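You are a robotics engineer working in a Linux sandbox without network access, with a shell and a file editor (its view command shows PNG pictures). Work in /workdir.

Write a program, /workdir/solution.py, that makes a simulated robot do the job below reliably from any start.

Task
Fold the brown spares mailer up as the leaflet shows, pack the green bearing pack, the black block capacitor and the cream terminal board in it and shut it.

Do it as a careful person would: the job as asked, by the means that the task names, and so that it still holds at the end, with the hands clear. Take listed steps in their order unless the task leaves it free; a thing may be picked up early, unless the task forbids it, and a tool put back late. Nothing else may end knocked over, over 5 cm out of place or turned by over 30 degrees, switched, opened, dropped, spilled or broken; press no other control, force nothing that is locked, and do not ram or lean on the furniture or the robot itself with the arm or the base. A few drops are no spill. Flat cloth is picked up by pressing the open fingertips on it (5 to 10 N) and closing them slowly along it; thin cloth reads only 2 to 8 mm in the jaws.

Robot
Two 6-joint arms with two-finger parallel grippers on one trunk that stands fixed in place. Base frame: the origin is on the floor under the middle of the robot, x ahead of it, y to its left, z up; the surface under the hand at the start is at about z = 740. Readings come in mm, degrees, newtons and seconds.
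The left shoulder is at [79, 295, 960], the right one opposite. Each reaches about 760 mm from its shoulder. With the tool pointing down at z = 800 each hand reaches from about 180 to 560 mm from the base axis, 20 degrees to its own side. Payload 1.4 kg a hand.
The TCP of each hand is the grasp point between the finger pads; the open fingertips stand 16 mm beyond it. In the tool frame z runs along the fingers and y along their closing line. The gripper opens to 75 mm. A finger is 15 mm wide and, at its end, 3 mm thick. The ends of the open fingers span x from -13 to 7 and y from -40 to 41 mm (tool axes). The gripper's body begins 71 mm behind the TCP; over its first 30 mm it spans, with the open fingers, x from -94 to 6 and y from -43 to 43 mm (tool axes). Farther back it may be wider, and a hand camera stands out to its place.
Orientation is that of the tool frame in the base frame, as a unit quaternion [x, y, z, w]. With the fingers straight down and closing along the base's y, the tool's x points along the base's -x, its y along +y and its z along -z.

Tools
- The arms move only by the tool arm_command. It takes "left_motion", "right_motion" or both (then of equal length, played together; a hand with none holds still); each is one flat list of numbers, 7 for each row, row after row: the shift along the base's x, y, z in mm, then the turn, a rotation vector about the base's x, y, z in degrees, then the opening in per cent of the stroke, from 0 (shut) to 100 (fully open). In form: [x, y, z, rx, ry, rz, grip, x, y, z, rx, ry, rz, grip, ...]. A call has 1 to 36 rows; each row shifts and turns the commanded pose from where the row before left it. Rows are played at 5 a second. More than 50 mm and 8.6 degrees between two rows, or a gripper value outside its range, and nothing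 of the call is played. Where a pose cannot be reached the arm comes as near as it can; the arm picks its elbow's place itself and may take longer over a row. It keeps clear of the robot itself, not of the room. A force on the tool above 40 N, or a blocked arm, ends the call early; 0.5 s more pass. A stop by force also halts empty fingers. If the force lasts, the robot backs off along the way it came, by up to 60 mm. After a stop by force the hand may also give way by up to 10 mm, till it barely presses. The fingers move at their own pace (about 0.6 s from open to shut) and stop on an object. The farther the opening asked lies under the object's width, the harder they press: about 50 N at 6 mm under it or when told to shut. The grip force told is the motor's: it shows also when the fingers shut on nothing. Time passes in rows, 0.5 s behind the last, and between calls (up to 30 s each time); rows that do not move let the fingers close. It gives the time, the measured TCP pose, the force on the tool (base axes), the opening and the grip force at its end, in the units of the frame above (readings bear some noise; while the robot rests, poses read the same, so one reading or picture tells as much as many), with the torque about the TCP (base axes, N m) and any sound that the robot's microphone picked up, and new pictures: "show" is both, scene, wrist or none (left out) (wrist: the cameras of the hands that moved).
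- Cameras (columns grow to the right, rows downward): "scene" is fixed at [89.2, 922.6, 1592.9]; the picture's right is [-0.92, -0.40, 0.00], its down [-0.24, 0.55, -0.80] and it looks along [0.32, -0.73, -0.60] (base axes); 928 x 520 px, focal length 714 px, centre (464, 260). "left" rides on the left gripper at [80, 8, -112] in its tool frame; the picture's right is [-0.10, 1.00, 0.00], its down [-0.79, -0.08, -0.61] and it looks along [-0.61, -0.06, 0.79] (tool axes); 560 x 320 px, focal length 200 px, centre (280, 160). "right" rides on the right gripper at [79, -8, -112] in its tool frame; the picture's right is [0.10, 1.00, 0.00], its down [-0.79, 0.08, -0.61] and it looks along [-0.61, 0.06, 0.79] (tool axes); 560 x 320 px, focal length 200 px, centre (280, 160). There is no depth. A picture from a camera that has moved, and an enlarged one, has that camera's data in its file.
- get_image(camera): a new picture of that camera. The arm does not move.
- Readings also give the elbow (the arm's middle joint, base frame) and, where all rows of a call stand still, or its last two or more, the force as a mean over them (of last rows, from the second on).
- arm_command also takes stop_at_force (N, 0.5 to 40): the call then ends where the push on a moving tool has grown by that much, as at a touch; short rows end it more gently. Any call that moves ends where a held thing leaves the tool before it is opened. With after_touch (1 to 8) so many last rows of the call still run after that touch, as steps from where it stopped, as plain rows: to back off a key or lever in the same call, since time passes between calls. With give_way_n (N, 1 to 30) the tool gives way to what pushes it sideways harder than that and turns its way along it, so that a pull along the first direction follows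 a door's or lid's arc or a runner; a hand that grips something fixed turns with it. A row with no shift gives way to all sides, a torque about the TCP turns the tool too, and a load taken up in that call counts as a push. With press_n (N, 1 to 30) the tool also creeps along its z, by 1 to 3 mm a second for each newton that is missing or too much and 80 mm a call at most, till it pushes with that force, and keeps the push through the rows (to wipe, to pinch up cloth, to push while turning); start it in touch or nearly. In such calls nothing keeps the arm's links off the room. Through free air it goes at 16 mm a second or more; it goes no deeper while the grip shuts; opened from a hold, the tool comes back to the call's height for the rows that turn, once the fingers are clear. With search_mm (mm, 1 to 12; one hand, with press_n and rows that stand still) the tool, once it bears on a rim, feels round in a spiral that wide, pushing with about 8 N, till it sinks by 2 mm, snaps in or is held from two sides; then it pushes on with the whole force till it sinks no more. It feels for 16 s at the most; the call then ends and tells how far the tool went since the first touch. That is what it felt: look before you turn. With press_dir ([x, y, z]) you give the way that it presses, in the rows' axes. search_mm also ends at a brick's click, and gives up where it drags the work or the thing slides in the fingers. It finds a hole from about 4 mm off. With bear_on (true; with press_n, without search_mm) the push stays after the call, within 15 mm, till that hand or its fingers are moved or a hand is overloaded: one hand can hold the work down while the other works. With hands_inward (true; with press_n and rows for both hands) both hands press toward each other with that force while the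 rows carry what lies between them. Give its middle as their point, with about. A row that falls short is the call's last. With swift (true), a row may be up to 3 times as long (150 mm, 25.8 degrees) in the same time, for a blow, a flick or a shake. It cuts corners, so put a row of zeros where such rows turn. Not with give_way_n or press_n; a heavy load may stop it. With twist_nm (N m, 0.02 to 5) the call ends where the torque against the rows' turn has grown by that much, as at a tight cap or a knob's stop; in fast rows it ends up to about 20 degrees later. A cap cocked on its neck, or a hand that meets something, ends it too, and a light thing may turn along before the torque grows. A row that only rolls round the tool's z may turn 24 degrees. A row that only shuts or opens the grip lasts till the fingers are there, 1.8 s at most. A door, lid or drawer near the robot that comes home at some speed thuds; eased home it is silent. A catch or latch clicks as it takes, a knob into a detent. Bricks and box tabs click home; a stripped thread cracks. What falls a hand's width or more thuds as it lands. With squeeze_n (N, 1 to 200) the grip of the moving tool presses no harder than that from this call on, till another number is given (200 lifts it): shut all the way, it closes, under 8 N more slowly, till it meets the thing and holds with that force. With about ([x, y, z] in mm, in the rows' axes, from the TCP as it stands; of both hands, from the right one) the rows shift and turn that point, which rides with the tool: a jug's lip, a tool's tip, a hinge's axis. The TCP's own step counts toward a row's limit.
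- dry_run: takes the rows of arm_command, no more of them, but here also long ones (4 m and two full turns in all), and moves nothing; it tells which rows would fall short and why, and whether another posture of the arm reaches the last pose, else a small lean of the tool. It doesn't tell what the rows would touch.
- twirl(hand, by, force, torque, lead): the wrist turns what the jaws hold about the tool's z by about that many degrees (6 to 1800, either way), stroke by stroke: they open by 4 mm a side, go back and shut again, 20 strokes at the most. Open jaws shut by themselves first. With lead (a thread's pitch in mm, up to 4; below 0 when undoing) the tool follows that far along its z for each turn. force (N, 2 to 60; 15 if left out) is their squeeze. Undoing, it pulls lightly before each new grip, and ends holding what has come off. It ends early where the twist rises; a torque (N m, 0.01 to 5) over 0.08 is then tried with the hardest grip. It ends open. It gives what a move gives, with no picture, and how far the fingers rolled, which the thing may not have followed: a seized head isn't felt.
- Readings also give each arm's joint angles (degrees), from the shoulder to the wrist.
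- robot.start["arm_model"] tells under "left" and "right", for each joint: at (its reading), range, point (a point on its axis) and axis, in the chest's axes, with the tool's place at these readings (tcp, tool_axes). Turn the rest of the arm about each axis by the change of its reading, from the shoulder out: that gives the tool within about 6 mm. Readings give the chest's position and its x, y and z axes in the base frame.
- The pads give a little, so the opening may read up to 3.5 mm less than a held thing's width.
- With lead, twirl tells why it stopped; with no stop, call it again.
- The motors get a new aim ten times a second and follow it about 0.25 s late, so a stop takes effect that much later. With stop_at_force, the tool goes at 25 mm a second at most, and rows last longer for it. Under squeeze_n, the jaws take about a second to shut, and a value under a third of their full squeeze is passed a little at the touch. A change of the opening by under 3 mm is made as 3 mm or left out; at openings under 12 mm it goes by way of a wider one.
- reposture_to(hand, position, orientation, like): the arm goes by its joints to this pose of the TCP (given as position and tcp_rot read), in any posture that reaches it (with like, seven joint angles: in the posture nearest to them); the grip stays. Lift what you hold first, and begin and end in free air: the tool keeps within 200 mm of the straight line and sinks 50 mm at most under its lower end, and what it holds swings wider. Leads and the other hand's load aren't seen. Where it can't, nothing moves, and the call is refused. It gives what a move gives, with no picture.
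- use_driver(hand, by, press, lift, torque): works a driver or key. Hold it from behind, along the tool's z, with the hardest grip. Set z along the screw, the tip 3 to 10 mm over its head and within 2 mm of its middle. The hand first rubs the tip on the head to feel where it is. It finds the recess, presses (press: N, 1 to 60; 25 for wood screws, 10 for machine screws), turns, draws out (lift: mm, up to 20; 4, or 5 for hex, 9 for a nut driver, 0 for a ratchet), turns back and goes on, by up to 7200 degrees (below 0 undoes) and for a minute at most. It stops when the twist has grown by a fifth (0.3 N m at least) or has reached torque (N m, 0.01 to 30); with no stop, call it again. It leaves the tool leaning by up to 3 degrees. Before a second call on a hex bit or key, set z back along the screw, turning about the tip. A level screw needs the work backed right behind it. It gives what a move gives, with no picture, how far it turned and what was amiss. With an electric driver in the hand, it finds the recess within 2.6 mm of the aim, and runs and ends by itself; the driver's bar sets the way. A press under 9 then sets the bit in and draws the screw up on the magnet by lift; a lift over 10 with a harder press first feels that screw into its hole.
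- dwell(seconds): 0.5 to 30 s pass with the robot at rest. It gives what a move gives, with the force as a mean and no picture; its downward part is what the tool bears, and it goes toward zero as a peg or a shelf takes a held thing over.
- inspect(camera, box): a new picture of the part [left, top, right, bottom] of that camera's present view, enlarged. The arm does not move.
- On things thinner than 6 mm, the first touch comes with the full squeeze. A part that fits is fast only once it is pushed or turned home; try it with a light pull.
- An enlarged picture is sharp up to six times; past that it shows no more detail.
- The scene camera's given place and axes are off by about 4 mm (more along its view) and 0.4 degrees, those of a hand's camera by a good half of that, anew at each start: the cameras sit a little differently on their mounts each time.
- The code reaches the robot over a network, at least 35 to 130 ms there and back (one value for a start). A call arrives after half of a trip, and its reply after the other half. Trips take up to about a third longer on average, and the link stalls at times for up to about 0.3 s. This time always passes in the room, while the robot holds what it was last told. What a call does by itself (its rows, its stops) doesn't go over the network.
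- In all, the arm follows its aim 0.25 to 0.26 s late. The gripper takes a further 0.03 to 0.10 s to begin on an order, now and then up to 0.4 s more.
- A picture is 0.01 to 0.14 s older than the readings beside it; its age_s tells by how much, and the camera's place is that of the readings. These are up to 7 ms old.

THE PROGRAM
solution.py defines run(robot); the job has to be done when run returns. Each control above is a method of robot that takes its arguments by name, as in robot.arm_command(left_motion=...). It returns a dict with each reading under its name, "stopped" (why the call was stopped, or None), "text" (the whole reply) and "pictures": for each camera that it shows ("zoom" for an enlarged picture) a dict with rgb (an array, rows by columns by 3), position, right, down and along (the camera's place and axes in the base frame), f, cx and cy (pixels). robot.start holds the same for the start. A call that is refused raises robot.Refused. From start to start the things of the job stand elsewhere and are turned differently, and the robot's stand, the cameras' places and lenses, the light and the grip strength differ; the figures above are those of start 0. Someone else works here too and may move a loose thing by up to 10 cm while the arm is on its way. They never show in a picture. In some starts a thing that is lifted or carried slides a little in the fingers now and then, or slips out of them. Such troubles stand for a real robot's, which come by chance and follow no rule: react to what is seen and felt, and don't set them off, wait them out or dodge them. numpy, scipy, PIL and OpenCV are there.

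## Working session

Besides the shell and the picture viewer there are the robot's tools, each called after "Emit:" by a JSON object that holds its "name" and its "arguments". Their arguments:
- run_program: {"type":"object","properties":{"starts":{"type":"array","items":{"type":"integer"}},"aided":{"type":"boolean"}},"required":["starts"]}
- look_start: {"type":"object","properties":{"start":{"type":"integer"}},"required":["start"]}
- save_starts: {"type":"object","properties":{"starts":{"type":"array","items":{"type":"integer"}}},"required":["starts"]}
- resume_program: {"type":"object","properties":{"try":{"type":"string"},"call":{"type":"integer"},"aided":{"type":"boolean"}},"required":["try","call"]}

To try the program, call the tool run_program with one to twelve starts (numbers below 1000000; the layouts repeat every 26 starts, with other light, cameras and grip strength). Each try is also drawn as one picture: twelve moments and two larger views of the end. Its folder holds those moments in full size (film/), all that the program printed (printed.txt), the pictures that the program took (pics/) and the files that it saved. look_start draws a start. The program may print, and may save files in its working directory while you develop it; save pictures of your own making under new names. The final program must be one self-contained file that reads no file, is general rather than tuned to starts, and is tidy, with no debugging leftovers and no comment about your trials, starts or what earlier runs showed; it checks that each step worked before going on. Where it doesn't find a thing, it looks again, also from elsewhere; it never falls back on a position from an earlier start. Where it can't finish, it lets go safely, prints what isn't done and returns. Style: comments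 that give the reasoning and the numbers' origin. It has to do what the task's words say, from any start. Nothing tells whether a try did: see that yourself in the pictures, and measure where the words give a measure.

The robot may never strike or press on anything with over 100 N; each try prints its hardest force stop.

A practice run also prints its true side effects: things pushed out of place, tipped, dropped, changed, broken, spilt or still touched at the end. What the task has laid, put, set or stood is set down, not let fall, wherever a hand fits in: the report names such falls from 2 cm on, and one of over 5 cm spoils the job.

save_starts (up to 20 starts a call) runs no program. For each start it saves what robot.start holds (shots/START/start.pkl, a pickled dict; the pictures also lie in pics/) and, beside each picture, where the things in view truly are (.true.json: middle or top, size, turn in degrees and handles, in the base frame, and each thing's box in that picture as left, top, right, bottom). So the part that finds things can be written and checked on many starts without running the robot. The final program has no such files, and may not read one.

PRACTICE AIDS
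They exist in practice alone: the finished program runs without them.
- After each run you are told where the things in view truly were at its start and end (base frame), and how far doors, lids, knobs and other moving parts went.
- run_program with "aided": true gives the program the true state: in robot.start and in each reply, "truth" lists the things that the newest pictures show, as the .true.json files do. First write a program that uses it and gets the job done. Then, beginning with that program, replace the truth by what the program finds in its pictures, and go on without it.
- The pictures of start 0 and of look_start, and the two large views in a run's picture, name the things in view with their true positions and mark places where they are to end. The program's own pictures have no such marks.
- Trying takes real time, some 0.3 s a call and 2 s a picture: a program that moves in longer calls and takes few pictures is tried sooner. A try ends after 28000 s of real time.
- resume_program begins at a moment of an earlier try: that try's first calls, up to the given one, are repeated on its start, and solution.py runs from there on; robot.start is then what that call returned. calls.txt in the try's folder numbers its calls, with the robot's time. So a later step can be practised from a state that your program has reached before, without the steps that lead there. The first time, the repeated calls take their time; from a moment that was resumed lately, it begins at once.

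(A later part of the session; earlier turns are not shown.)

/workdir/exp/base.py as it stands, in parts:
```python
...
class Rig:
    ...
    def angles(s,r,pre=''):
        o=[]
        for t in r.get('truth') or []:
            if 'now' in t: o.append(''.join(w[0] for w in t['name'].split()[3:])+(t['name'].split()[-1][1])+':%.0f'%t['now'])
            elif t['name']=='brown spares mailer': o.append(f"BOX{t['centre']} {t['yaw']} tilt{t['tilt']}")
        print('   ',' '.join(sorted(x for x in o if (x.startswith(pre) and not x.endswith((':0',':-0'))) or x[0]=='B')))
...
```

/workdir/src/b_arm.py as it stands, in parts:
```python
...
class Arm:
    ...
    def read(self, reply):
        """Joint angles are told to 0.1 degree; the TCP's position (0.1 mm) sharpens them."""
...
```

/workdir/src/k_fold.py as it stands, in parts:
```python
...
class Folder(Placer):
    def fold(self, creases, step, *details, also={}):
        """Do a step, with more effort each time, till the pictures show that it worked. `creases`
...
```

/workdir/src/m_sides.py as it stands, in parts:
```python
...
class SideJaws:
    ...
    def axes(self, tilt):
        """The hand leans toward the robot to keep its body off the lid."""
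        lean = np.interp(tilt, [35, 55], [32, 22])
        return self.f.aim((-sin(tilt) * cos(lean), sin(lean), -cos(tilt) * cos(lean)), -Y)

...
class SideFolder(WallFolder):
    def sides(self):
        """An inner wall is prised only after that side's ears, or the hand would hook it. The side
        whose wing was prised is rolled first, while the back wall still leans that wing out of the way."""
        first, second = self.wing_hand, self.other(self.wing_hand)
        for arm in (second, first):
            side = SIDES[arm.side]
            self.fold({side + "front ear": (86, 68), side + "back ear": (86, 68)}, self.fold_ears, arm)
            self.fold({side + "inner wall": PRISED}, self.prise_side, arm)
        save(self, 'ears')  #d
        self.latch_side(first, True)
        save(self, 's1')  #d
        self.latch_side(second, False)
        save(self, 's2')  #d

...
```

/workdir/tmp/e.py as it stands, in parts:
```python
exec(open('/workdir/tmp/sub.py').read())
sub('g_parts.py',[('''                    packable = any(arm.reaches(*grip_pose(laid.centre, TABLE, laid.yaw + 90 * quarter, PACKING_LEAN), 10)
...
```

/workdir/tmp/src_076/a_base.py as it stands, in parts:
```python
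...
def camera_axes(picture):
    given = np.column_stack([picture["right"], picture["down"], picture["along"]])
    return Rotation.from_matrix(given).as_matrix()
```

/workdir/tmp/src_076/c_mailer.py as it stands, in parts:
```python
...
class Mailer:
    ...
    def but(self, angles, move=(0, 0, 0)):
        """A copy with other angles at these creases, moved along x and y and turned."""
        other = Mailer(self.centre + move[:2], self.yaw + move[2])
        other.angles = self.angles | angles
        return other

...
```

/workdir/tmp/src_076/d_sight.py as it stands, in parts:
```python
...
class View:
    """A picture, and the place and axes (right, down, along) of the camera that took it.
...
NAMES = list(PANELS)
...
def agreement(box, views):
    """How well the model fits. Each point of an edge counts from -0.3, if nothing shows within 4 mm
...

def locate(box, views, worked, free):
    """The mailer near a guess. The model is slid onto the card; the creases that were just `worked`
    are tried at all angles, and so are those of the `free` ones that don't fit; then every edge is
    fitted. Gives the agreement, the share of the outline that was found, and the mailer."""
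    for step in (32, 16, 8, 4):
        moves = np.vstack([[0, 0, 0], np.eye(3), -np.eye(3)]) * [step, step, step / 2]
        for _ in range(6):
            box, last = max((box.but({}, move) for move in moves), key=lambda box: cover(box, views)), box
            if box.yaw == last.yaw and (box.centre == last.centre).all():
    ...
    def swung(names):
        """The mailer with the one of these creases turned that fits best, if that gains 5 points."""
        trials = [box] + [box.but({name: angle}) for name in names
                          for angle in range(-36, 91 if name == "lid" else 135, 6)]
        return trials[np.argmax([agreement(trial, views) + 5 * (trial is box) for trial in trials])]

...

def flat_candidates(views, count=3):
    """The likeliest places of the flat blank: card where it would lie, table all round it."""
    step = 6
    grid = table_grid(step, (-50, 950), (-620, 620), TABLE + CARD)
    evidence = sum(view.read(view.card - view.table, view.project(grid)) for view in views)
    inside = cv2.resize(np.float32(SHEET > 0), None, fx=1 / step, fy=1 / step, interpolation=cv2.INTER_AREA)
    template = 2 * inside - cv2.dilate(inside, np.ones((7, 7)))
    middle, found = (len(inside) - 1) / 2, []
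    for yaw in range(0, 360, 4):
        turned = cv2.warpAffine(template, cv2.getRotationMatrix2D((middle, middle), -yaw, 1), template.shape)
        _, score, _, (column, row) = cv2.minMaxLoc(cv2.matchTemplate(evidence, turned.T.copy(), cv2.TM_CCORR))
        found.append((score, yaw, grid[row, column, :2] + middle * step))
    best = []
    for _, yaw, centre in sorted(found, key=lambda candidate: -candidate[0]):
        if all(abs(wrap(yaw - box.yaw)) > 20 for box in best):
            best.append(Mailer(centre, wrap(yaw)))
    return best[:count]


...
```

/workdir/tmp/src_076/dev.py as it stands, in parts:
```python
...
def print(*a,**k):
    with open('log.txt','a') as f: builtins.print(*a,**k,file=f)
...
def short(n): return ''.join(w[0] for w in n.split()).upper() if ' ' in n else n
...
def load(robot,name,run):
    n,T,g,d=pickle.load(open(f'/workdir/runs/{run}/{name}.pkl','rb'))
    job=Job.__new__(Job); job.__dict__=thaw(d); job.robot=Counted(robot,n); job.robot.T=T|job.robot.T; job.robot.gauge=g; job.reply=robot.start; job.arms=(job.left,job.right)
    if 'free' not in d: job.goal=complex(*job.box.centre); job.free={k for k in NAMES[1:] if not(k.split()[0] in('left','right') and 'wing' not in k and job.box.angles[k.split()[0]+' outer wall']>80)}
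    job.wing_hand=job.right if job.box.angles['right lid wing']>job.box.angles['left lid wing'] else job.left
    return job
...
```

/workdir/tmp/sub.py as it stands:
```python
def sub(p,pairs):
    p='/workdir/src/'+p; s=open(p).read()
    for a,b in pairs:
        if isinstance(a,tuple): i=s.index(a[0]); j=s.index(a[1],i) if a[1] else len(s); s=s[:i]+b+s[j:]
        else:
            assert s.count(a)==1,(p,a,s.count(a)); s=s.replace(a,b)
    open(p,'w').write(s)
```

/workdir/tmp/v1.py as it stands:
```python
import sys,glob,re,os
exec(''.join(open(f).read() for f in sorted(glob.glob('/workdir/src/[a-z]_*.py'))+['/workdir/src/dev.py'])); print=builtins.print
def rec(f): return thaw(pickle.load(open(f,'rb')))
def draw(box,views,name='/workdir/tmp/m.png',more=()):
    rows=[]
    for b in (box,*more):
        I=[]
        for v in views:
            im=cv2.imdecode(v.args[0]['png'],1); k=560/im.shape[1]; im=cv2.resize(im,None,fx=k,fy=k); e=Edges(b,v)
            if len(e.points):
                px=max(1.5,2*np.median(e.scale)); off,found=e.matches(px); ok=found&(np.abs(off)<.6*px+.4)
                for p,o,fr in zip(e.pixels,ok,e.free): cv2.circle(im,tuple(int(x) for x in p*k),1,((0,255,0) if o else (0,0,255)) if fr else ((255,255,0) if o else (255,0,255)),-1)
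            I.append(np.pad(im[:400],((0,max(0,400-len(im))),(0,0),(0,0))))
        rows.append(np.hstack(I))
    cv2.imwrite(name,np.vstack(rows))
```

```bash
cd /workdir; ls runs/077_start85/*.pkl | tr '\n' ' ' | sed 's#runs/077_start85/##g'; echo; ls runs/077_start85/pics | grep zoom.json | tr '\n' ' ' | cut -c1-900; echo; head -c 2500 runs/077_start85/log.txt; for s in 108 116 120 122 110; do echo == $s; grep -E "RETRY|TROUBLE" runs/077_start$s/log.txt | cut -c1-150; done
```

```text
back.pkl ears.pkl flaps.pkl look081.pkl look096.pkl look117.pkl look129.pkl look137.pkl look151.pkl look159.pkl look169.pkl look185.pkl look197.pkl look217.pkl look242.pkl look261.pkl look267.pkl look286.pkl look305.pkl look326.pkl look339.pkl look350.pkl look359.pkl look397.pkl packed.pkl placed.pkl prised.pkl retry151.pkl s1.pkl s2.pkl spotb017.pkl spotb269.pkl spotb282.pkl spotc017.pkl spotc019.pkl spotc031.pkl spotc307.pkl spotc322.pkl spotg017.pkl spotg288.pkl spotg301.pkl survey017.pkl trace.pkl walls.pkl wing.pkl wings.pkl 
003_zoom.json 025_zoom.json 028_zoom.json 042_zoom.json 098_zoom.json 099_zoom.json 100_zoom.json 115_zoom.json 116_zoom.json 117_zoom.json 138_zoom.json 139_zoom.json 140_zoom.json 152_zoom.json 153_zoom.json 154_zoom.json 161_zoom.json 162_zoom.json 163_zoom.json 176_zoom.json 177_zoom.json 178_zoom.json 186_zoom.json 187_zoom.json 188_zoom.json 197_zoom.json 198_zoom.json 199_zoom.json 214_zoom.json 215_zoom.json 216_zoom.json 228_zoom.json 229_zoom.json 230_zoom.json 249_zoom.json 250_zoom.json 251_zoom.json 275_zoom.json 276_zoom.json 277_zoom.json 296_zoom.json 297_zoom.json 298_zoom.json 302_zoom.json 303_zoom.json 304_zoom.json 306_zoom.json 320_zoom.json 322_zoom.json 323_zoom.json 324_zoom.json 326_zoom.json 340_zoom.json 342_zoom.json 343_zoom.json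 344_zoom.json 346_zoom.json 362_zoom.json 364_zoom.json 365_zoom.json 366_zoom.json 378_zoom.json 379_zoom.json 380_zoom.json 389_

   left [1.6 1.5 3.6 0.9 1.6 1.8 1.7 2.  2.2 1.4 2.8 1.6 1.3] [ 0.3  0.5 -0.3  3.8 -1.  -0.8] [15.7  7.7 -1.7] [ 0.  -0.8] [ 0.5 -0.3  0.5  0.1 -0.1 -0.1]
   right [1.3 1.  1.6 1.4 1.2 1.5 1.5 1.5 2.4 0.8 2.8 1.  1. ] [ 0.2  0.   0.5  4.9  0.5 -1.9] [22.6  6.4 -4.1] [-0.3 -1.2] [ 1.3 -1.8  2.   0.2  0.1  0. ]
   moved 0.035149704736143025 215
gauge [-1.1  3.1] -0.2985363801545162
[calibrated] c17 t63 box(445,8,-40,tilt0) 
      green [329.9 470.1 749. ] yaw -127.0 in box [-385.1  280.     9. ] -87 tilt 0
      black [509.9 349.1 750. ] yaw -160.0 in box [-169.4  303.    10. ] -120 tilt 0
      cream [ 401.9 -170.9  751. ] yaw 160.0 in box [  82.1 -164.8   11. ] -160 tilt 0
   spot green bearing pack 1.42 [327. 465.] 57
      err [-2.9 -5.1] 4.0
   spot black block capacitor 1.55 [509. 348.] 201
      err [-0.9 -1.1] 1.0
   spot cream terminal board 1.50 [ 402. -168.] 159
      err [0.1 2.9] -1.0
edge 240.0 goal (382-5j)
   gains [0, 0, 639] best 43
   spot cream terminal board 1.61 [ 402. -170.] 159
      err [0.1 0.9] -1.0
   grip miss [2.5 0.6 1.3] lean 10
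   opening 35.1 36.0
   spot cream terminal board 1.79 [ 582. -330.] 177
      err [ 5.1 -0.1] 0.0
   gains [0, 0, 4] best 32
   flat 611 [445.3   7.9] -40.38652565595476
[flat] c35 t116 box(445,8,-40,tilt0) 
      cream [ 576.9 -329.9  751. ] yaw 177.0 in box [ 318.4 -174.1   11. ] -143 tilt 0
   push right (137.3-80j) 5 0 -> 395 47 -64
   flat 615 [411.4  47.2] -55.07712736075431
[flat] c40 t129 box(412,47,-55,tilt0) 
   push right (190+52j) 15 0 -> 357 37 -89
  !! 45 stopped in row 21 (right hand): the force on the tool passed its limit at 40 N (the readings are from after the stop); the commanded pose is now the measured one
TROUBLE Stopped('stopped in row 21 (right hand): the force on the tool passed its limit at 40 N (the readings are from after the stop); the commanded pose is now the measured one')
   flat 585 [403.8  43.3] -58.35766585949705
[flat] c53 t149 box(404,43,-58,tilt0) 
   push right (190+52j) 15 0 -> 365 35 -82
   flat 569 [360.6  45.5] -81.308561070556
[flat] c59 t164 box(361,45,-81,tilt0) 
   push left (-212+30j) -5 0 -> 384 -1 -92
   flat 582 [377.3   3. ] -87.88585875941003
[flat] c65 t177 box(377,3,-88,tilt0) 
== set_out done, cpu 59
CHECKPOINT placed call 65
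== <function run.<locals>.<lambda> at 0x7f3a07bf0360> done, cpu 0
lean 0 force 18.0 landed 5.7 0.5
slid 4 -5.7 0.6
gap 74.1 miss [ 3.3 -1.5  2.7]
[rolled] c76 t197 box(382,3,-87,tilt0) FW16
      r tip [ 44.3 -59.8  16.3] == 108
RETRY ['front wall']
RETRY ['left lid wing']
== 116
RETRY ['front wall']
RETRY ['left lid wing']
RETRY ['left lid wing']
RETRY ['right inner wall']
== 120
RETRY ['front wall']
RETRY ['left lid wing']
== 122
RETRY ['left inner wall']
== 110
RETRY ['front wall']
```

```bash
cd /workdir; cat > tmp/v26.py <<'E'
exec(open('/workdir/tmp/v1.py').read())
import json
from PIL import Image
def pic(run,n,k='zoom'):
    d=json.load(open(f'/workdir/runs/{run}/pics/{n:03d}_{k}.json')); d['rgb']=np.array(Image.open(f'/workdir/runs/{run}/pics/{n:03d}_{k}.png').convert('RGB')); return d
D=rec('/workdir/runs/077_start85/look169.pkl'); V=D['views']
R=[pic('077_start85',186+i) for i in range(3)]
print([ (round(v.f),round(r['f'])) for v,r in zip(V,R)])
box=D['box']
for n in (155,172,182,228):
  for links in (0,1):
    W=[]
    for i,(v,r) in enumerate(zip(V,R)):
        p=pic('076_start85',n+i); A=camera_axes(p)@camera_axes(r).T
        hid=v.args[1][4]; hid=hid if links or i else hid[:4]+hid[9:13]
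        W.append(View(p,np.array(p['position'])+v.position-r['position'],v.axes@camera_axes(r).T@camera_axes(p),(1.5,.25),v.cast,hid))
    e={} if n==155 else {'right front ear':86,'right back ear':86}
    b0=box.but(e); b0.centre=np.array([416.,4]); b0.yaw=-87.5
    score,share,b=locate(b0,W,list(e),set(NAMES[1:]))
    print(n,links,'%.0f %.2f'%(score,share),b.centre,{short(k):round(a) for k,a in b.angles.items()})
E
OMP_NUM_THREADS=1 timeout 280 python3 tmp/v26.py; sed -n 120,215p runs/076_start85/calls.txt | awk '{printf "%s:%s:%s ", $1,$2,substr($4,1,5)}'
```

```text
[(1548, 1548), (264, 263), (273, 276)]
155 0 4693 0.91 [417.2   6.7] {'base': 0, 'FW': 87, 'BW': 68, 'lid': -2, 'tuck': -4, 'RFE': 0, 'RBE': -1, 'ROW': -2, 'RWT': 2, 'RIW': 1, 'RLW': 1, 'LFE': 0, 'LBE': 0, 'LOW': -1, 'LWT': 2, 'LIW': 1, 'LLW': 18}
155 1 4693 0.91 [417.2   6.7] {'base': 0, 'FW': 87, 'BW': 68, 'lid': -2, 'tuck': -4, 'RFE': 0, 'RBE': -1, 'ROW': -2, 'RWT': 2, 'RIW': 1, 'RLW': 1, 'LFE': 0, 'LBE': 0, 'LOW': -1, 'LWT': 2, 'LIW': 1, 'LLW': 18}
172 0 4589 0.89 [416.9   7.9] {'base': 0, 'FW': 79, 'BW': 68, 'lid': -1, 'tuck': -3, 'RFE': 81, 'RBE': 85, 'ROW': -1, 'RWT': 0, 'RIW': 0, 'RLW': -1, 'LFE': 0, 'LBE': 0, 'LOW': 1, 'LWT': 0, 'LIW': 0, 'LLW': 19}
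172 1 4589 0.89 [416.9   7.9] {'base': 0, 'FW': 79, 'BW': 68, 'lid': -1, 'tuck': -3, 'RFE': 81, 'RBE': 85, 'ROW': -1, 'RWT': 0, 'RIW': 0, 'RLW': -1, 'LFE': 0, 'LBE': 0, 'LOW': 1, 'LWT': 0, 'LIW': 0, 'LLW': 19}
182 0 4556 0.91 [415.8   7.9] {'base': 0, 'FW': 136, 'BW': 67, 'lid': -1, 'tuck': -3, 'RFE': 19, 'RBE': 86, 'ROW': 0, 'RWT': 0, 'RIW': -1, 'RLW': -1, 'LFE': -4, 'LBE': -1, 'LOW': 2, 'LWT': -1, 'LIW': -2, 'LLW': 19}
182 1 4556 0.91 [415.8   7.9] {'base': 0, 'FW': 136, 'BW': 67, 'lid': -1, 'tuck': -3, 'RFE': 19, 'RBE': 86, 'ROW': 0, 'RWT': 0, 'RIW': -1, 'RLW': -1, 'LFE': -4, 'LBE': -1, 'LOW': 2, 'LWT': -1, 'LIW': -2, 'LLW': 19}
228 0 4544 0.91 [416.5   7.4] {'base': 0, 'FW': 136, 'BW': 67, 'lid': -1, 'tuck': -3, 'RFE': 20, 'RBE': 85, 'ROW': 0, 'RWT': 0, 'RIW': -1, 'RLW': 0, 'LFE': -4, 'LBE': -1, 'LOW': 2, 'LWT': -1, 'LIW': -2, 'LLW': 19}
228 1 4544 0.91 [416.5   7.4] {'base': 0, 'FW': 136, 'BW': 67, 'lid': -1, 'tuck': -3, 'RFE': 20, 'RBE': 85, 'ROW': 0, 'RWT': 0, 'RIW': -1, 'RLW': 0, 'LFE': -4, 'LBE': -1, 'LOW': 2, 'LWT': -1, 'LIW': -2, 'LLW': 19}
120:301.8:arm_c 121:302.8:arm_c 122:303.5:arm_c 123:304.4:arm_c 124:308.1:arm_c 125:308.9:arm_c 126:309.7:arm_c 127:319.3:dwell 128:325.9:arm_c 129:326.0:inspe 130:326.2:inspe 131:326.3:inspe 132:342.9:arm_c 133:343.7:arm_c 134:344.5:arm_c 135:345.3:arm_c 136:348.4:arm_c 137:349.2:arm_c 138:354.8:dwell 139:357.7:arm_c 140:358.7:arm_c 141:362.0:arm_c 142:367.5:dwell 143:374.6:arm_c 144:374.7:inspe 145:375.0:inspe 146:375.1:inspe 147:395.2:arm_c 148:395.9:arm_c 149:396.8:arm_c 150:400.0:arm_c 151:405.5:dwell 152:412.6:arm_c 153:412.6:inspe 154:412.8:inspe 155:413.0:inspe 156:428.8:arm_c 157:429.6:arm_c 158:430.4:arm_c 159:433.6:arm_c 160:439.1:dwell 161:446.2:arm_c 162:446.3:inspe 163:446.5:inspe 164:446.6:inspe 165:459.9:arm_c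 166:460.7:arm_c 167:461.5:arm_c 168:462.3:arm_c 169:465.4:arm_c 170:471.0:dwell 171:478.1:arm_c 172:478.3:inspe 173:478.5:inspe 174:478.7:inspe 175:495.9:arm_c 176:499.0:arm_c 177:504.6:dwell 178:511.6:arm_c 179:511.7:inspe 180:511.9:inspe 181:512.0:inspe 182:524.9:arm_c 183:528.0:arm_c 184:533.6:dwell 185:540.6:arm_c 186:540.7:inspe 187:540.9:inspe 188:541.0:inspe 189:558.6:arm_c 190:559.4:arm_c 191:562.5:arm_c 192:568.1:dwell 193:575.1:arm_c 194:575.2:inspe 195:575.5:inspe 196:575.6:inspe 197:585.1:arm_c 198:586.5:arm_c 199:587.7:arm_c 
```

```bash
cd /workdir; cat > tmp/v27.py <<'E'
src=open('/workdir/tmp/v26.py').read()
exec(src[:src.index('for n in')])
import inspect
S=open('/workdir/src/d_sight.py').read(); S=S[S.index('def locate'):S.index('def flat_candidates')]
S=S.replace("        return trials[np.argmax(","        sc=np.array([agreement(t,views) for t in trials]); b=trials[sc.argmax()]; print('    swing',[short(k) for k in names],'gain %.0f'%(sc.max()-sc[0]),[(short(k),round(box.angles[k]),round(b.angles[k])) for k in names if b.angles[k]!=box.angles[k]], ' '.join('%.0f'%s for s in sc[1:]-sc[0]) if len(names)==1 else '')\n        return trials[np.argmax(")
exec(S)
for n in (172,182,228):
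    W=[]
    for i,(v,r) in enumerate(zip(V,R)):
        p=pic('076_start85',n+i); hid=v.args[1][4]
        W.append(View(p,np.array(p['position'])+v.position-r['position'],v.axes@camera_axes(r).T@camera_axes(p),(1.5,.25),v.cast,hid))
    e={'right front ear':86,'right back ear':86}
    b0=box.but(e); b0.centre=np.array([416.,4]); b0.yaw=-87.5
    score,share,b=locate(b0,W,list(e),set(NAMES[1:]))
    print(n,'%.0f %.2f'%(score,share),b.centre,{short(k):round(a) for k,a in b.angles.items()})
draw(b,W,more=[b.but({'front wall':79,'right front ear':88})])
E
OMP_NUM_THREADS=1 timeout 280 python3 tmp/v27.py
```

```text
[(1548, 1548), (264, 263), (273, 276)]
    swing ['RFE'] gain 0 [] -80 -69 -63 -57 -51 -40 -30 -33 -34 -34 -37 -38 -36 -37 -34 -32 -28 -20 -12 -4 -1 -7 -10 -17 -23 -25 -27 -31 -32
    swing ['RBE'] gain 0 [('RBE', 84, 84)] -128 -113 -134 -137 -136 -117 -117 -112 -113 -101 -92 -65 -56 -50 -37 -31 -28 -27 -13 -7 0 -7 -20 -25 -22 -28 -28 -43 -57
    swing ['LFE'] gain 56 [('LFE', -11, 0)] -66 -49 -43 -20 -2 34 56 45 25 22 21 23 24 16 16 14 13 19 23 27 28 28 28 23 20 17 16 15 17
    swing [] gain 0 [] 
172 4589 0.89 [416.9   7.9] {'base': 0, 'FW': 79, 'BW': 68, 'lid': -1, 'tuck': -3, 'RFE': 81, 'RBE': 85, 'ROW': -1, 'RWT': 0, 'RIW': 0, 'RLW': -1, 'LFE': 0, 'LBE': 0, 'LOW': 1, 'LWT': 0, 'LIW': 0, 'LLW': 19}
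    swing ['RFE'] gain 2 [('RFE', 88, 84)] -54 -50 -45 -44 -35 -25 -17 -25 -28 -30 -28 -26 -26 -26 -26 -23 -16 -8 -2 1 2 -2 -9 -9 -14 -18 -23 -27 -31
    swing ['RBE'] gain 0 [] -132 -115 -138 -137 -134 -128 -120 -120 -113 -110 -100 -67 -58 -49 -39 -26 -26 -21 -13 -8 -0 -3 -15 -20 -17 -21 -27 -41 -53
    swing ['FW', 'RFE', 'LFE'] gain 47 [('FW', 92, 132)] 
    swing ['FW', 'RFE', 'LFE'] gain 12 [('RFE', 88, 18)] 
    swing ['FW', 'RFE', 'LFE'] gain 10 [('LFE', -14, 0)] 
    swing ['FW', 'RFE', 'LFE'] gain 0 [] 
182 4556 0.91 [415.8   7.9] {'base': 0, 'FW': 136, 'BW': 67, 'lid': -1, 'tuck': -3, 'RFE': 19, 'RBE': 86, 'ROW': 0, 'RWT': 0, 'RIW': -1, 'RLW': -1, 'LFE': -4, 'LBE': -1, 'LOW': 2, 'LWT': -1, 'LIW': -2, 'LLW': 19}
    swing ['RFE'] gain 0 [('RFE', 83, 84)] -60 -55 -49 -47 -43 -31 -20 -26 -29 -33 -33 -31 -32 -31 -31 -29 -24 -19 -10 -3 0 -1 -7 -8 -14 -18 -20 -25 -29
    swing ['RBE'] gain 0 [('RBE', 84, 84)] -131 -118 -135 -140 -141 -136 -123 -121 -116 -105 -104 -72 -60 -50 -37 -32 -29 -24 -16 -13 0 -6 -18 -23 -19 -25 -33 -45 -57
    swing ['FW', 'LFE'] gain 36 [('FW', 88, 132)] 
    swing ['FW', 'RFE', 'LFE'] gain 12 [('RFE', 81, 18)] 
    swing ['FW', 'RFE', 'LFE'] gain 9 [('LFE', -14, 0)] 
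    swing ['FW', 'RFE', 'LFE'] gain 1 [('RFE', 21, 18)] 
228 4544 0.91 [416.5   7.4] {'base': 0, 'FW': 136, 'BW': 67, 'lid': -1, 'tuck': -3, 'RFE': 20, 'RBE': 85, 'ROW': 0, 'RWT': 0, 'RIW': -1, 'RLW': 0, 'LFE': -4, 'LBE': -1, 'LOW': 2, 'LWT': -1, 'LIW': -2, 'LLW': 19}
```

View /workdir/tmp/m.png

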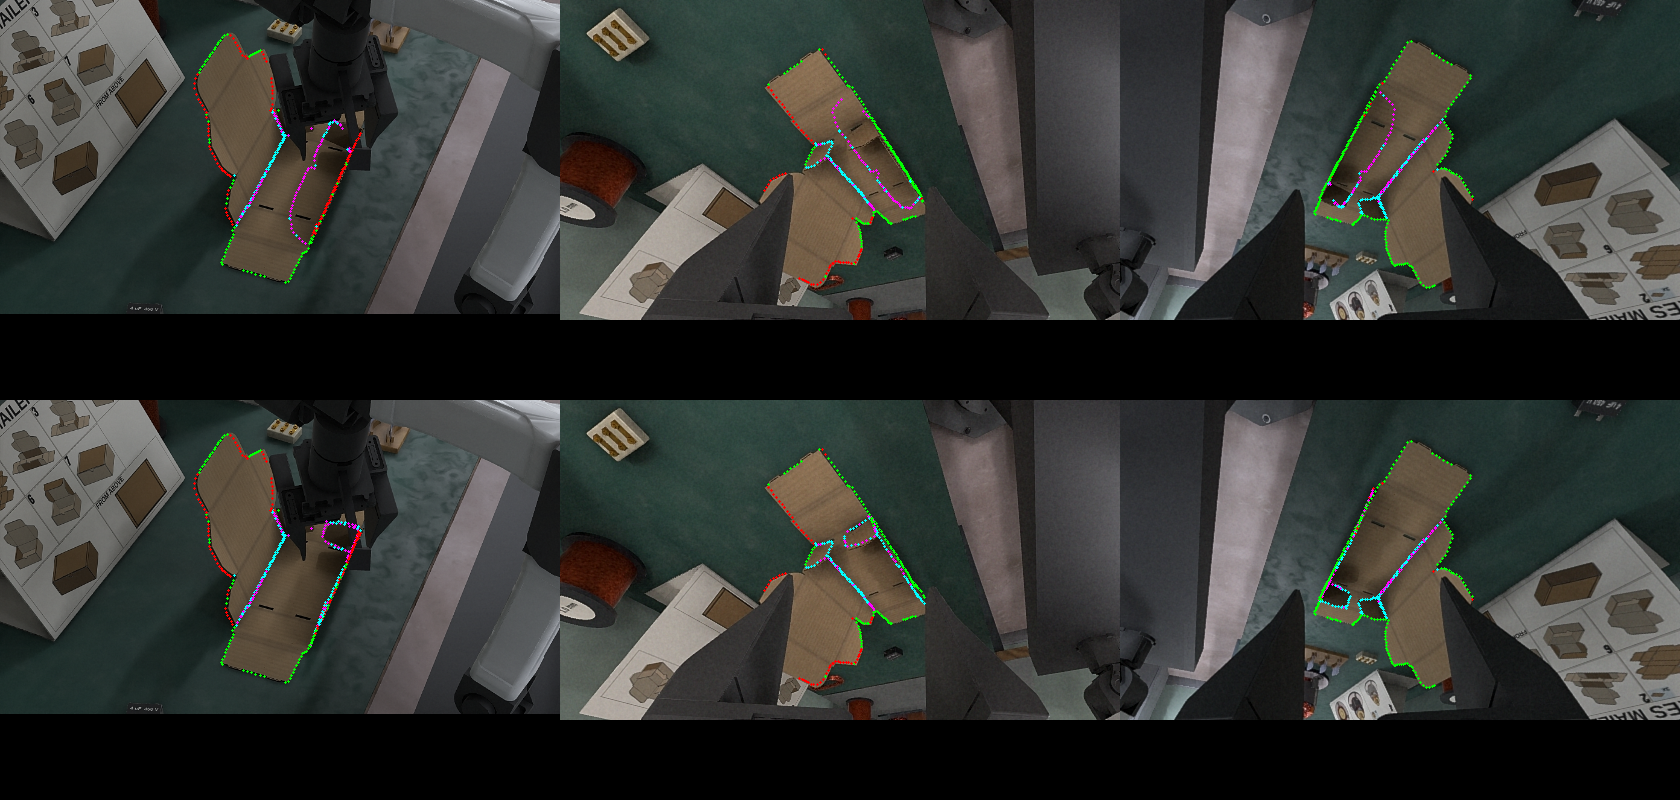

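```bash
cd /workdir; python3 - <<'E'
exec(open('/workdir/tmp/sub.py').read())
sub('d_sight.py',[('''        """The mailer with the one of these creases turned that fits best, if that gains 5 points."""
''','''        """The mailer with the one of these creases turned that fits best, if that gains 5 points.
        Even folded flat back, a crease springs open to 102 degrees."""
'''),('range(-36, 91 if name == "lid" else 135, 6)','range(-36, 91 if name == "lid" else 103, 6)')])
sub('m_sides.py',[('''            self.fold({side + "front ear": (86, 68), side + "back ear": (86, 68)}, self.fold_ears, arm)
''','''            self.fold({side + "front ear": (86, 68), side + "back ear": (86, 68)}, self.fold_ears, arm,
                      also={"front wall": 80})
''')])
E
(OMP_NUM_THREADS=1 timeout 200 python3 tmp/v27.py | grep -v "swing \['R.E'\]" | cut -c1-220; sed -i "s/e={'right front ear':86,'right back ear':86}/e={'right front ear':86,'right back ear':86}; box.angles['front wall']=80/" tmp/v27.py; OMP_NUM_THREADS=1 timeout 200 python3 tmp/v27.py | grep -v "swing \['R.E'\]"| cut -c1-220) 
cat > tmp/v28.py <<'E'
exec(open('/workdir/tmp/v1.py').read())
import pickle
# the largest angle that any recorded look found, and that was true, per crease
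mx={}
for f in glob.glob('/workdir/runs/07[347]_start*/look*.pkl'):
    D=pickle.load(open(f,'rb'))
    for k,v in D['found'][2]['angles'].items():
        if v>mx.get(k,(0,))[0]: mx[k]=(v,f[14:],D['true'][2]['angles'][k])
for k,v in mx.items(): print(k,'%.0f'%v[0],v[1],v[2])
E
timeout 200 python3 tmp/v28.py
```

```text
[(1548, 1548), (264, 263), (273, 276)]
    swing ['LFE'] gain 56 [('LFE', -11, 0)] -66 -49 -43 -20 -2 34 56 45 25 22 21 23 24 16 16 14 13 19 23 27 28 28 28 23
    swing [] gain 0 [] 
172 4589 0.89 [416.9   7.9] {'base': 0, 'FW': 79, 'BW': 68, 'lid': -1, 'tuck': -3, 'RFE': 81, 'RBE': 85, 'ROW': -1, 'RWT': 0, 'RIW': 0, 'RLW': -1, 'LFE': 0, 'LBE': 0, 'LOW': 1, 'LWT': 0, 'LIW': 0, 'LLW': 19}
    swing ['FW', 'RFE', 'LFE'] gain 41 [('FW', 92, 72)] 
    swing ['FW', 'LFE'] gain 76 [('LFE', -11, 6)] 
    swing [] gain 0 [] 
182 4625 0.86 [417.1   7.5] {'base': 0, 'FW': 73, 'BW': 68, 'lid': -2, 'tuck': -3, 'RFE': 89, 'RBE': 85, 'ROW': -2, 'RWT': 1, 'RIW': 0, 'RLW': -1, 'LFE': 5, 'LBE': 0, 'LOW': 1, 'LWT': 0, 'LIW': 0, 'LLW': 19}
    swing ['FW', 'LFE'] gain 33 [('LFE', -13, 0)] 
    swing ['FW', 'RFE', 'LFE'] gain 54 [('FW', 87, 72)] 
    swing [] gain 0 [] 
228 4595 0.92 [417.6   7. ] {'base': 0, 'FW': 73, 'BW': 68, 'lid': -2, 'tuck': -3, 'RFE': 90, 'RBE': 85, 'ROW': -2, 'RWT': 1, 'RIW': 0, 'RLW': 0, 'LFE': -1, 'LBE': 0, 'LOW': 0, 'LWT': 1, 'LIW': 1, 'LLW': 19}
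[(1548, 1548), (264, 263), (273, 276)]
    swing ['LFE'] gain 58 [('LFE', -11, 0)] -63 -47 -43 -18 -2 38 58 47 27 24 22 25 26 18 17 15 15 21 25 28 28 29 29 25
    swing [] gain 0 [] 
172 4595 0.88 [417.3   7.8] {'base': 0, 'FW': 79, 'BW': 68, 'lid': -1, 'tuck': -3, 'RFE': 81, 'RBE': 85, 'ROW': -2, 'RWT': 1, 'RIW': 0, 'RLW': -1, 'LFE': 0, 'LBE': 0, 'LOW': 1, 'LWT': 0, 'LIW': 0, 'LLW': 19}
    swing ['LFE'] gain 50 [('LFE', -11, 0)] -73 -62 -51 -32 -11 26 50 38 20 17 17 18 19 11 11 9 8 13 16 20 20 21 21 17
    swing [] gain 0 [] 
182 4602 0.89 [417.2   7.3] {'base': 0, 'FW': 80, 'BW': 68, 'lid': -2, 'tuck': -3, 'RFE': 84, 'RBE': 85, 'ROW': -2, 'RWT': 1, 'RIW': 0, 'RLW': 0, 'LFE': 0, 'LBE': -1, 'LOW': 0, 'LWT': 0, 'LIW': 0, 'LLW': 18}
    swing ['LFE'] gain 52 [('LFE', -11, 0)] -70 -64 -52 -32 -4 30 52 40 21 19 17 19 19 11 12 9 9 14 18 21 21 21 21 17
    swing [] gain 0 [] 
228 4589 0.89 [418.2   7. ] {'base': 0, 'FW': 79, 'BW': 68, 'lid': -2, 'tuck': -3, 'RFE': 87, 'RBE': 84, 'ROW': -2, 'RWT': 1, 'RIW': 1, 'RLW': 0, 'LFE': 0, 'LBE': -1, 'LOW': 0, 'LWT': 1, 'LIW': 0, 'LLW': 19}
front wall 125 074_start76/look182.pkl 17.0
back wall 92 074_start75/look424.pkl 91.3
right front ear 91 073_start37/look247.pkl 89.5
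right back ear 115 073_start27/look263.pkl 89.5
right outer wall 101 073_start27/look263.pkl 89.6
right wall top 131 077_start122/look333.pkl 79.9
right inner wall 125 073_start27/look263.pkl 99.1
left front ear 92 073_start48/look249.pkl 84.4
left back ear 103 074_start76/look171.pkl 0.3
left outer wall 92 077_start105/look265.pkl 89.6
left wall top 88 073_start38/look292.pkl 80.1
left inner wall 108 077_start106/look302.pkl 69.1
left lid wing 98 073_start37/look344.pkl 94.8
right lid wing 98 074_start57/look334.pkl 94.4
lid 99 077_start122/look486.pkl 91.2
tuck 106 074_start76/look174.pkl 0.2
base 0 073_start37/look144.pkl 0.0
```

```bash
cd /workdir && cat final.sh && ./final.sh && python3 -c "import ast;ast.parse(open('solution.py').read())" && wc solution.py && awk 'length>120' solution.py | wc -l && grep -n "print(" solution.py
```

```text
#!/bin/bash
# final.sh : build the deliverable (no dev lines)
cd /workdir; cat src/[a-z]_*.py | grep -v -E '#d$' > solution.py; python3 -c "import ast;ast.parse(open('solution.py').read())"; wc -l solution.py
2421 solution.py
  2421  16166 124782 solution.py
0
2421:        print(f"Stopped: {trouble}. Not done: " + "; ".join(name for name, _ in steps) + ".")
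```

```bash
cd /workdir && cp solution.py tmp/final_078.py && rm -rf tmp/src_078 && cp -r src tmp/src_078 && grep -n -i -E "open\(|truth|pickle|start [0-9]|run 0|trial|debug|imwrite|\.save" solution.py | head -20; python3 -m pyflakes solution.py 2>&1 | head
```

```text
851:        trials = [box] + [box.but({name: angle}) for name in names
853:        return trials[np.argmax([agreement(trial, views) + 5 * (trial is box) for trial in trials])]
python3.13: No module named pyflakes
```

Emit:
{"name": "run_program", "arguments": {"starts": [124,127,129,132,133,135,137,139,141,143,146,149]}}

```text
start 124: the program ran to its end; ended at 932 s after 450 calls; force stops 0; side effects: none; picture: runs/078_start124/film.png
truly, at the start (base frame, mm): brown spares mailer middle [345.0, 20.0, 742.0], turned -46.0 degrees; green bearing pack middle [375.0, 310.0, 749.0], turned 134.0 degrees; brown spares mailer inside top [348.0, 23.0, 743.0], turned -46.0 degrees; black block capacitor middle [259.0, 279.0, 750.0], turned -80.0 degrees; cream terminal board middle [345.0, -245.0, 751.0], turned 30.0 degrees; brown spares mailer front wall middle [284.0, -39.0, 742.0], turned to -0.0 degrees (shut 90.0, open 0.0); brown spares mailer right front ear middle [360.0, -117.0, 742.0], turned to -0.0 degrees (shut 90.0, open 0.0); brown spares mailer left lid wing middle [400.0, 209.0, 742.0], turned to -0.0 degrees (shut 90.0, open 0.0); brown spares mailer left front ear middle [208.0, 41.0, 742.0], turned to -0.0 degrees (shut 90.0, open 0.0); brown spares mailer left back ear middle [330.0, 158.0, 742.0], turned to -0.0 degrees (shut 90.0, open 0.0); brown spares mailer right outer wall middle [426.0, -65.0, 742.0], turned to -0.0 degrees (shut 90.0,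 open 0.0); brown spares mailer left outer wall middle [264.0, 105.0, 742.0], turned to -0.0 degrees (shut 90.0, open 0.0); brown spares mailer lid middle [468.0, 137.0, 742.0], turned to -0.0 degrees (shut 90.0, open 0.0); brown spares mailer right wall top middle [449.0, -88.0, 742.0], turned to -0.0 degrees (shut 90.0, open 0.0); brown spares mailer left wall top middle [242.0, 128.0, 742.0], turned to -0.0 degrees (shut 90.0, open 0.0); brown spares mailer back wall middle [407.0, 79.0, 742.0], turned to -0.1 degrees (shut 90.0, open 0.0)
truly, at the end (base frame, mm): brown spares mailer middle [416.0, -3.0, 741.0], turned -89.0 degrees; brown spares mailer inside top [420.0, -3.0, 743.0], turned -89.0 degrees; brown spares mailer right wall top middle [417.0, -88.0, 800.0], turned to 81.7 degrees (shut 90.0, open 0.0); brown spares mailer left wall top middle [415.0, 83.0, 800.0], turned to 77.4 degrees (shut 90.0, open 0.0); brown spares mailer right front ear middle [385.0, -88.0, 770.0], turned to 89.5 degrees (shut 90.0, open 0.0); brown spares mailer right outer wall middle [417.0, -91.0, 771.0], turned to 89.6 degrees (shut 90.0, open 0.0); brown spares mailer right lid wing middle [417.0, -79.0, 776.0], turned to 92.8 degrees (shut 90.0, open 0.0); brown spares mailer right inner wall middle [417.0, -84.0, 772.0], turned to 97.5 degrees (shut 90.0, open 0.0); brown spares mailer left front ear middle [383.0, 82.0, 770.0], turned to 89.5 degrees (shut 90.0, open 0.0); brown spares mailer left outer wall middle [415.0, 86.0, 771.0], turned to 89.7 degrees (shut 90.0, open 0.0); brown spares mailer left lid wing middle [416.0, 73.0, 776.0], turned to 93.7 degrees (shut 90.0, open 0.0); brown spares mailer left inner wall middle [415.0, 79.0, 772.0], turned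 to 101.7 degrees (shut 90.0, open 0.0); brown spares mailer right back ear middle [448.0, -87.0, 769.0], turned to 89.5 degrees (shut 90.0, open 0.0); brown spares mailer left back ear middle [446.0, 83.0, 769.0], turned to 89.5 degrees (shut 90.0, open 0.0); brown spares mailer lid middle [416.0, -3.0, 797.0], turned to 91.2 degrees (shut 90.0, open 0.0); brown spares mailer front wall middle [359.0, -3.0, 770.0], turned to 89.2 degrees (shut 90.0, open 0.0)
truly, parts that move: brown spares mailer front wall turns from 90 (shut) to 0 (open) degrees: -0 at the start, -0.1 to 147.4 on the way, 89.2 at the end; brown spares mailer right front ear turns from 90 (shut) to 0 (open) degrees: -0 at the start, -29.9 to 151 on the way, 89.5 at the end; brown spares mailer left lid wing turns from 90 (shut) to 0 (open) degrees: -0 at the start, -0 to 158.8 on the way, 93.7 at the end; brown spares mailer left front ear turns from 90 (shut) to 0 (open) degrees: -0 at the start, -29.9 to 150.1 on the way, 89.5 at the end; brown spares mailer left back ear turns from 90 (shut) to 0 (open) degrees: -0 at the start, -1 to 144.1 on the way, 89.5 at the end; brown spares mailer right outer wall turns from 90 (shut) to 0 (open) degrees: -0 at the start, -0.1 to 90.4 on the way, 89.6 at the end; brown spares mailer left outer wall turns from 90 (shut) to 0 (open) degrees: -0 at the start, -0.1 to 90.5 on the way, 89.7 at the end; brown spares mailer lid turns from 90 (shut) to 0 (open) degrees: -0 at the start, -44.8 to 91.2 on the way, 91.2 at the end

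start 127: the program ran to its end; ended at 974 s after 476 calls; force stops 0; side effects: none; picture: runs/078_start127/film.png
truly, at the start (base frame, mm): brown spares mailer middle [413.0, -8.0, 742.0], turned 4.0 degrees; green bearing pack middle [275.0, 357.0, 749.0], turned -93.0 degrees; brown spares mailer inside top [412.0, -4.0, 743.0], turned 4.0 degrees; black block capacitor middle [489.0, 311.0, 750.0], turned -102.0 degrees; cream terminal board middle [519.0, -186.0, 751.0], turned -67.0 degrees; curved phase paper middle [352.0, -410.0, 770.0], turned 0.0 degrees; curved phase paper middle [392.0, -410.0, 770.0], turned 0.0 degrees; brown spares mailer left lid wing middle [303.0, 155.0, 742.0], turned to -0.0 degrees (shut 90.0, open 0.0); brown spares mailer tuck flap middle [395.0, 241.0, 742.0], turned to 0.0 degrees (shut 90.0, open 0.0); brown spares mailer lid middle [401.0, 161.0, 742.0], turned to -0.0 degrees (shut 90.0, open 0.0); curved phase paper middle [432.0, -410.0, 770.0], turned 0.0 degrees; phase paper holder middle [410.0, -410.0, 752.0], turned 0.0 degrees; curved phase paper middle [472.0, -410.0, 770.0], turned 0.0 degrees; brown spares mailer left back ear middle [297.0, 68.0, 742.0], turned to -0.0 degrees (shut 90.0, open 0.0); brown spares mailer back wall middle [407.0, 78.0, 742.0], turned to -0.1 degrees (shut 90.0, open 0.0); brown spares mailer right lid wing middle [499.0, 169.0, 742.0], turned to -0.0 degrees (shut 90.0, open 0.0)
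truly, at the end (base frame, mm): brown spares mailer middle [412.0, -23.0, 741.0], turned -89.0 degrees; green bearing pack middle [410.0, 18.0, 752.0], turned 91.0 degrees; brown spares mailer inside top [416.0, -23.0, 743.0], turned -89.0 degrees; black block capacitor middle [413.0, -28.0, 753.0], turned -179.0 degrees; cream terminal board middle [415.0, -67.0, 754.0], turned 1.0 degrees; brown spares mailer right wall top middle [414.0, -108.0, 800.0], turned to 83.1 degrees (shut 90.0, open 0.0); brown spares mailer left wall top middle [410.0, 62.0, 800.0], turned to 80.7 degrees (shut 90.0, open 0.0); brown spares mailer right outer wall middle [414.0, -112.0, 771.0], turned to 89.6 degrees (shut 90.0, open 0.0); brown spares mailer right lid wing middle [414.0, -99.0, 776.0], turned to 93.1 degrees (shut 90.0, open 0.0); brown spares mailer right inner wall middle [414.0, -105.0, 772.0], turned to 96.1 degrees (shut 90.0, open 0.0); brown spares mailer left outer wall middle [410.0, 65.0, 771.0], turned to 89.6 degrees (shut 90.0, open 0.0); brown spares mailer lid middle [412.0, -23.0, 797.0], turned to 91.1 degrees (shut 90.0, open 0.0); brown spares mailer left lid wing middle [411.0, 52.0, 776.0], turned to 93.8 degrees (shut 90.0, open 0.0); brown spares mailer left inner wall middle [410.0, 58.0, 772.0], turned to 98.5 degrees (shut 90.0, open 0.0); brown spares mailer front wall middle [355.0, -24.0, 770.0], turned to 89.1 degrees (shut 90.0, open 0.0); brown spares mailer tuck flap middle [358.0, -24.0, 769.0], turned to 88.5 degrees (shut 90.0, open 0.0)
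truly, parts that move: brown spares mailer left lid wing turns from 90 (shut) to 0 (open) degrees: -0 at the start, -0 to 158.8 on the way, 93.8 at the end; brown spares mailer tuck flap turns from 90 (shut) to 0 (open) degrees: 0 at the start, -1.3 to 123.1 on the way, 88.5 at the end; brown spares mailer lid turns from 90 (shut) to 0 (open) degrees: -0 at the start, -45.7 to 91.1 on the way, 91.1 at the end; brown spares mailer left back ear turns from 90 (shut) to 0 (open) degrees: -0 at the start, -0.3 to 148.4 on the way, 89.5 at the end; brown spares mailer back wall turns from 90 (shut) to 0 (open) degrees: -0.1 at the start, -0.1 to 134.3 on the way, 91.3 at the end; brown spares mailer right lid wing turns from 90 (shut) to 0 (open) degrees: -0 at the start, -0.7 to 157.8 on the way, 93.1 at the end; brown spares mailer left front ear turns from 90 (shut) to 0 (open) degrees: -0 at the start, -23.9 to 152.1 on the way, 89.5 at the end; brown spares mailer front wall turns from 90 (shut) to 0 (open) degrees: -0 at the start, -0 to 144.9 on the way, 89.1 at the end

start 129: the program ran to its end; ended at 844 s after 401 calls; force stops 1, the hardest at 40 N; side effects: none; picture: runs/078_start129/film.png
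truly, at the start (base frame, mm): brown spares mailer middle [440.0, -17.0, 742.0], turned -27.0 degrees; green bearing pack middle [367.0, 289.0, 749.0], turned -93.0 degrees; brown spares mailer inside top [441.0, -14.0, 743.0], turned -27.0 degrees; black block capacitor middle [348.0, 192.0, 750.0], turned -147.0 degrees; cream terminal board middle [439.0, -350.0, 751.0], turned 49.0 degrees; brown spares mailer left front ear middle [303.0, -42.0, 742.0], turned to -0.0 degrees (shut 90.0, open 0.0); brown spares mailer left inner wall middle [278.0, 66.0, 741.0], turned to -0.0 degrees (shut 90.0, open 0.0); brown spares mailer left back ear middle [380.0, 108.0, 742.0], turned to -0.0 degrees (shut 90.0, open 0.0); brown spares mailer left wall top middle [306.0, 51.0, 742.0], turned to -0.0 degrees (shut 90.0, open 0.0); brown spares mailer front wall middle [401.0, -93.0, 742.0], turned to -0.0 degrees (shut 90.0, open 0.0); brown spares mailer left outer wall middle [335.0, 36.0, 742.0], turned to -0.1 degrees (shut 90.0, open 0.0); brown spares mailer left lid wing middle [430.0, 179.0, 742.0], turned to 0.0 degrees (shut 90.0, open 0.0); brown spares mailer back wall middle [479.0, 59.0, 742.0], turned to -0.1 degrees (shut 90.0, open 0.0); brown spares mailer lid middle [517.0, 134.0, 742.0], turned to -0.0 degrees (shut 90.0, open 0.0); brown spares mailer right front ear middle [499.0, -142.0, 742.0], turned to -0.0 degrees (shut 90.0, open 0.0); brown spares mailer tuck flap middle [553.0, 205.0, 742.0], turned to 0.0 degrees (shut 90.0, open 0.0)
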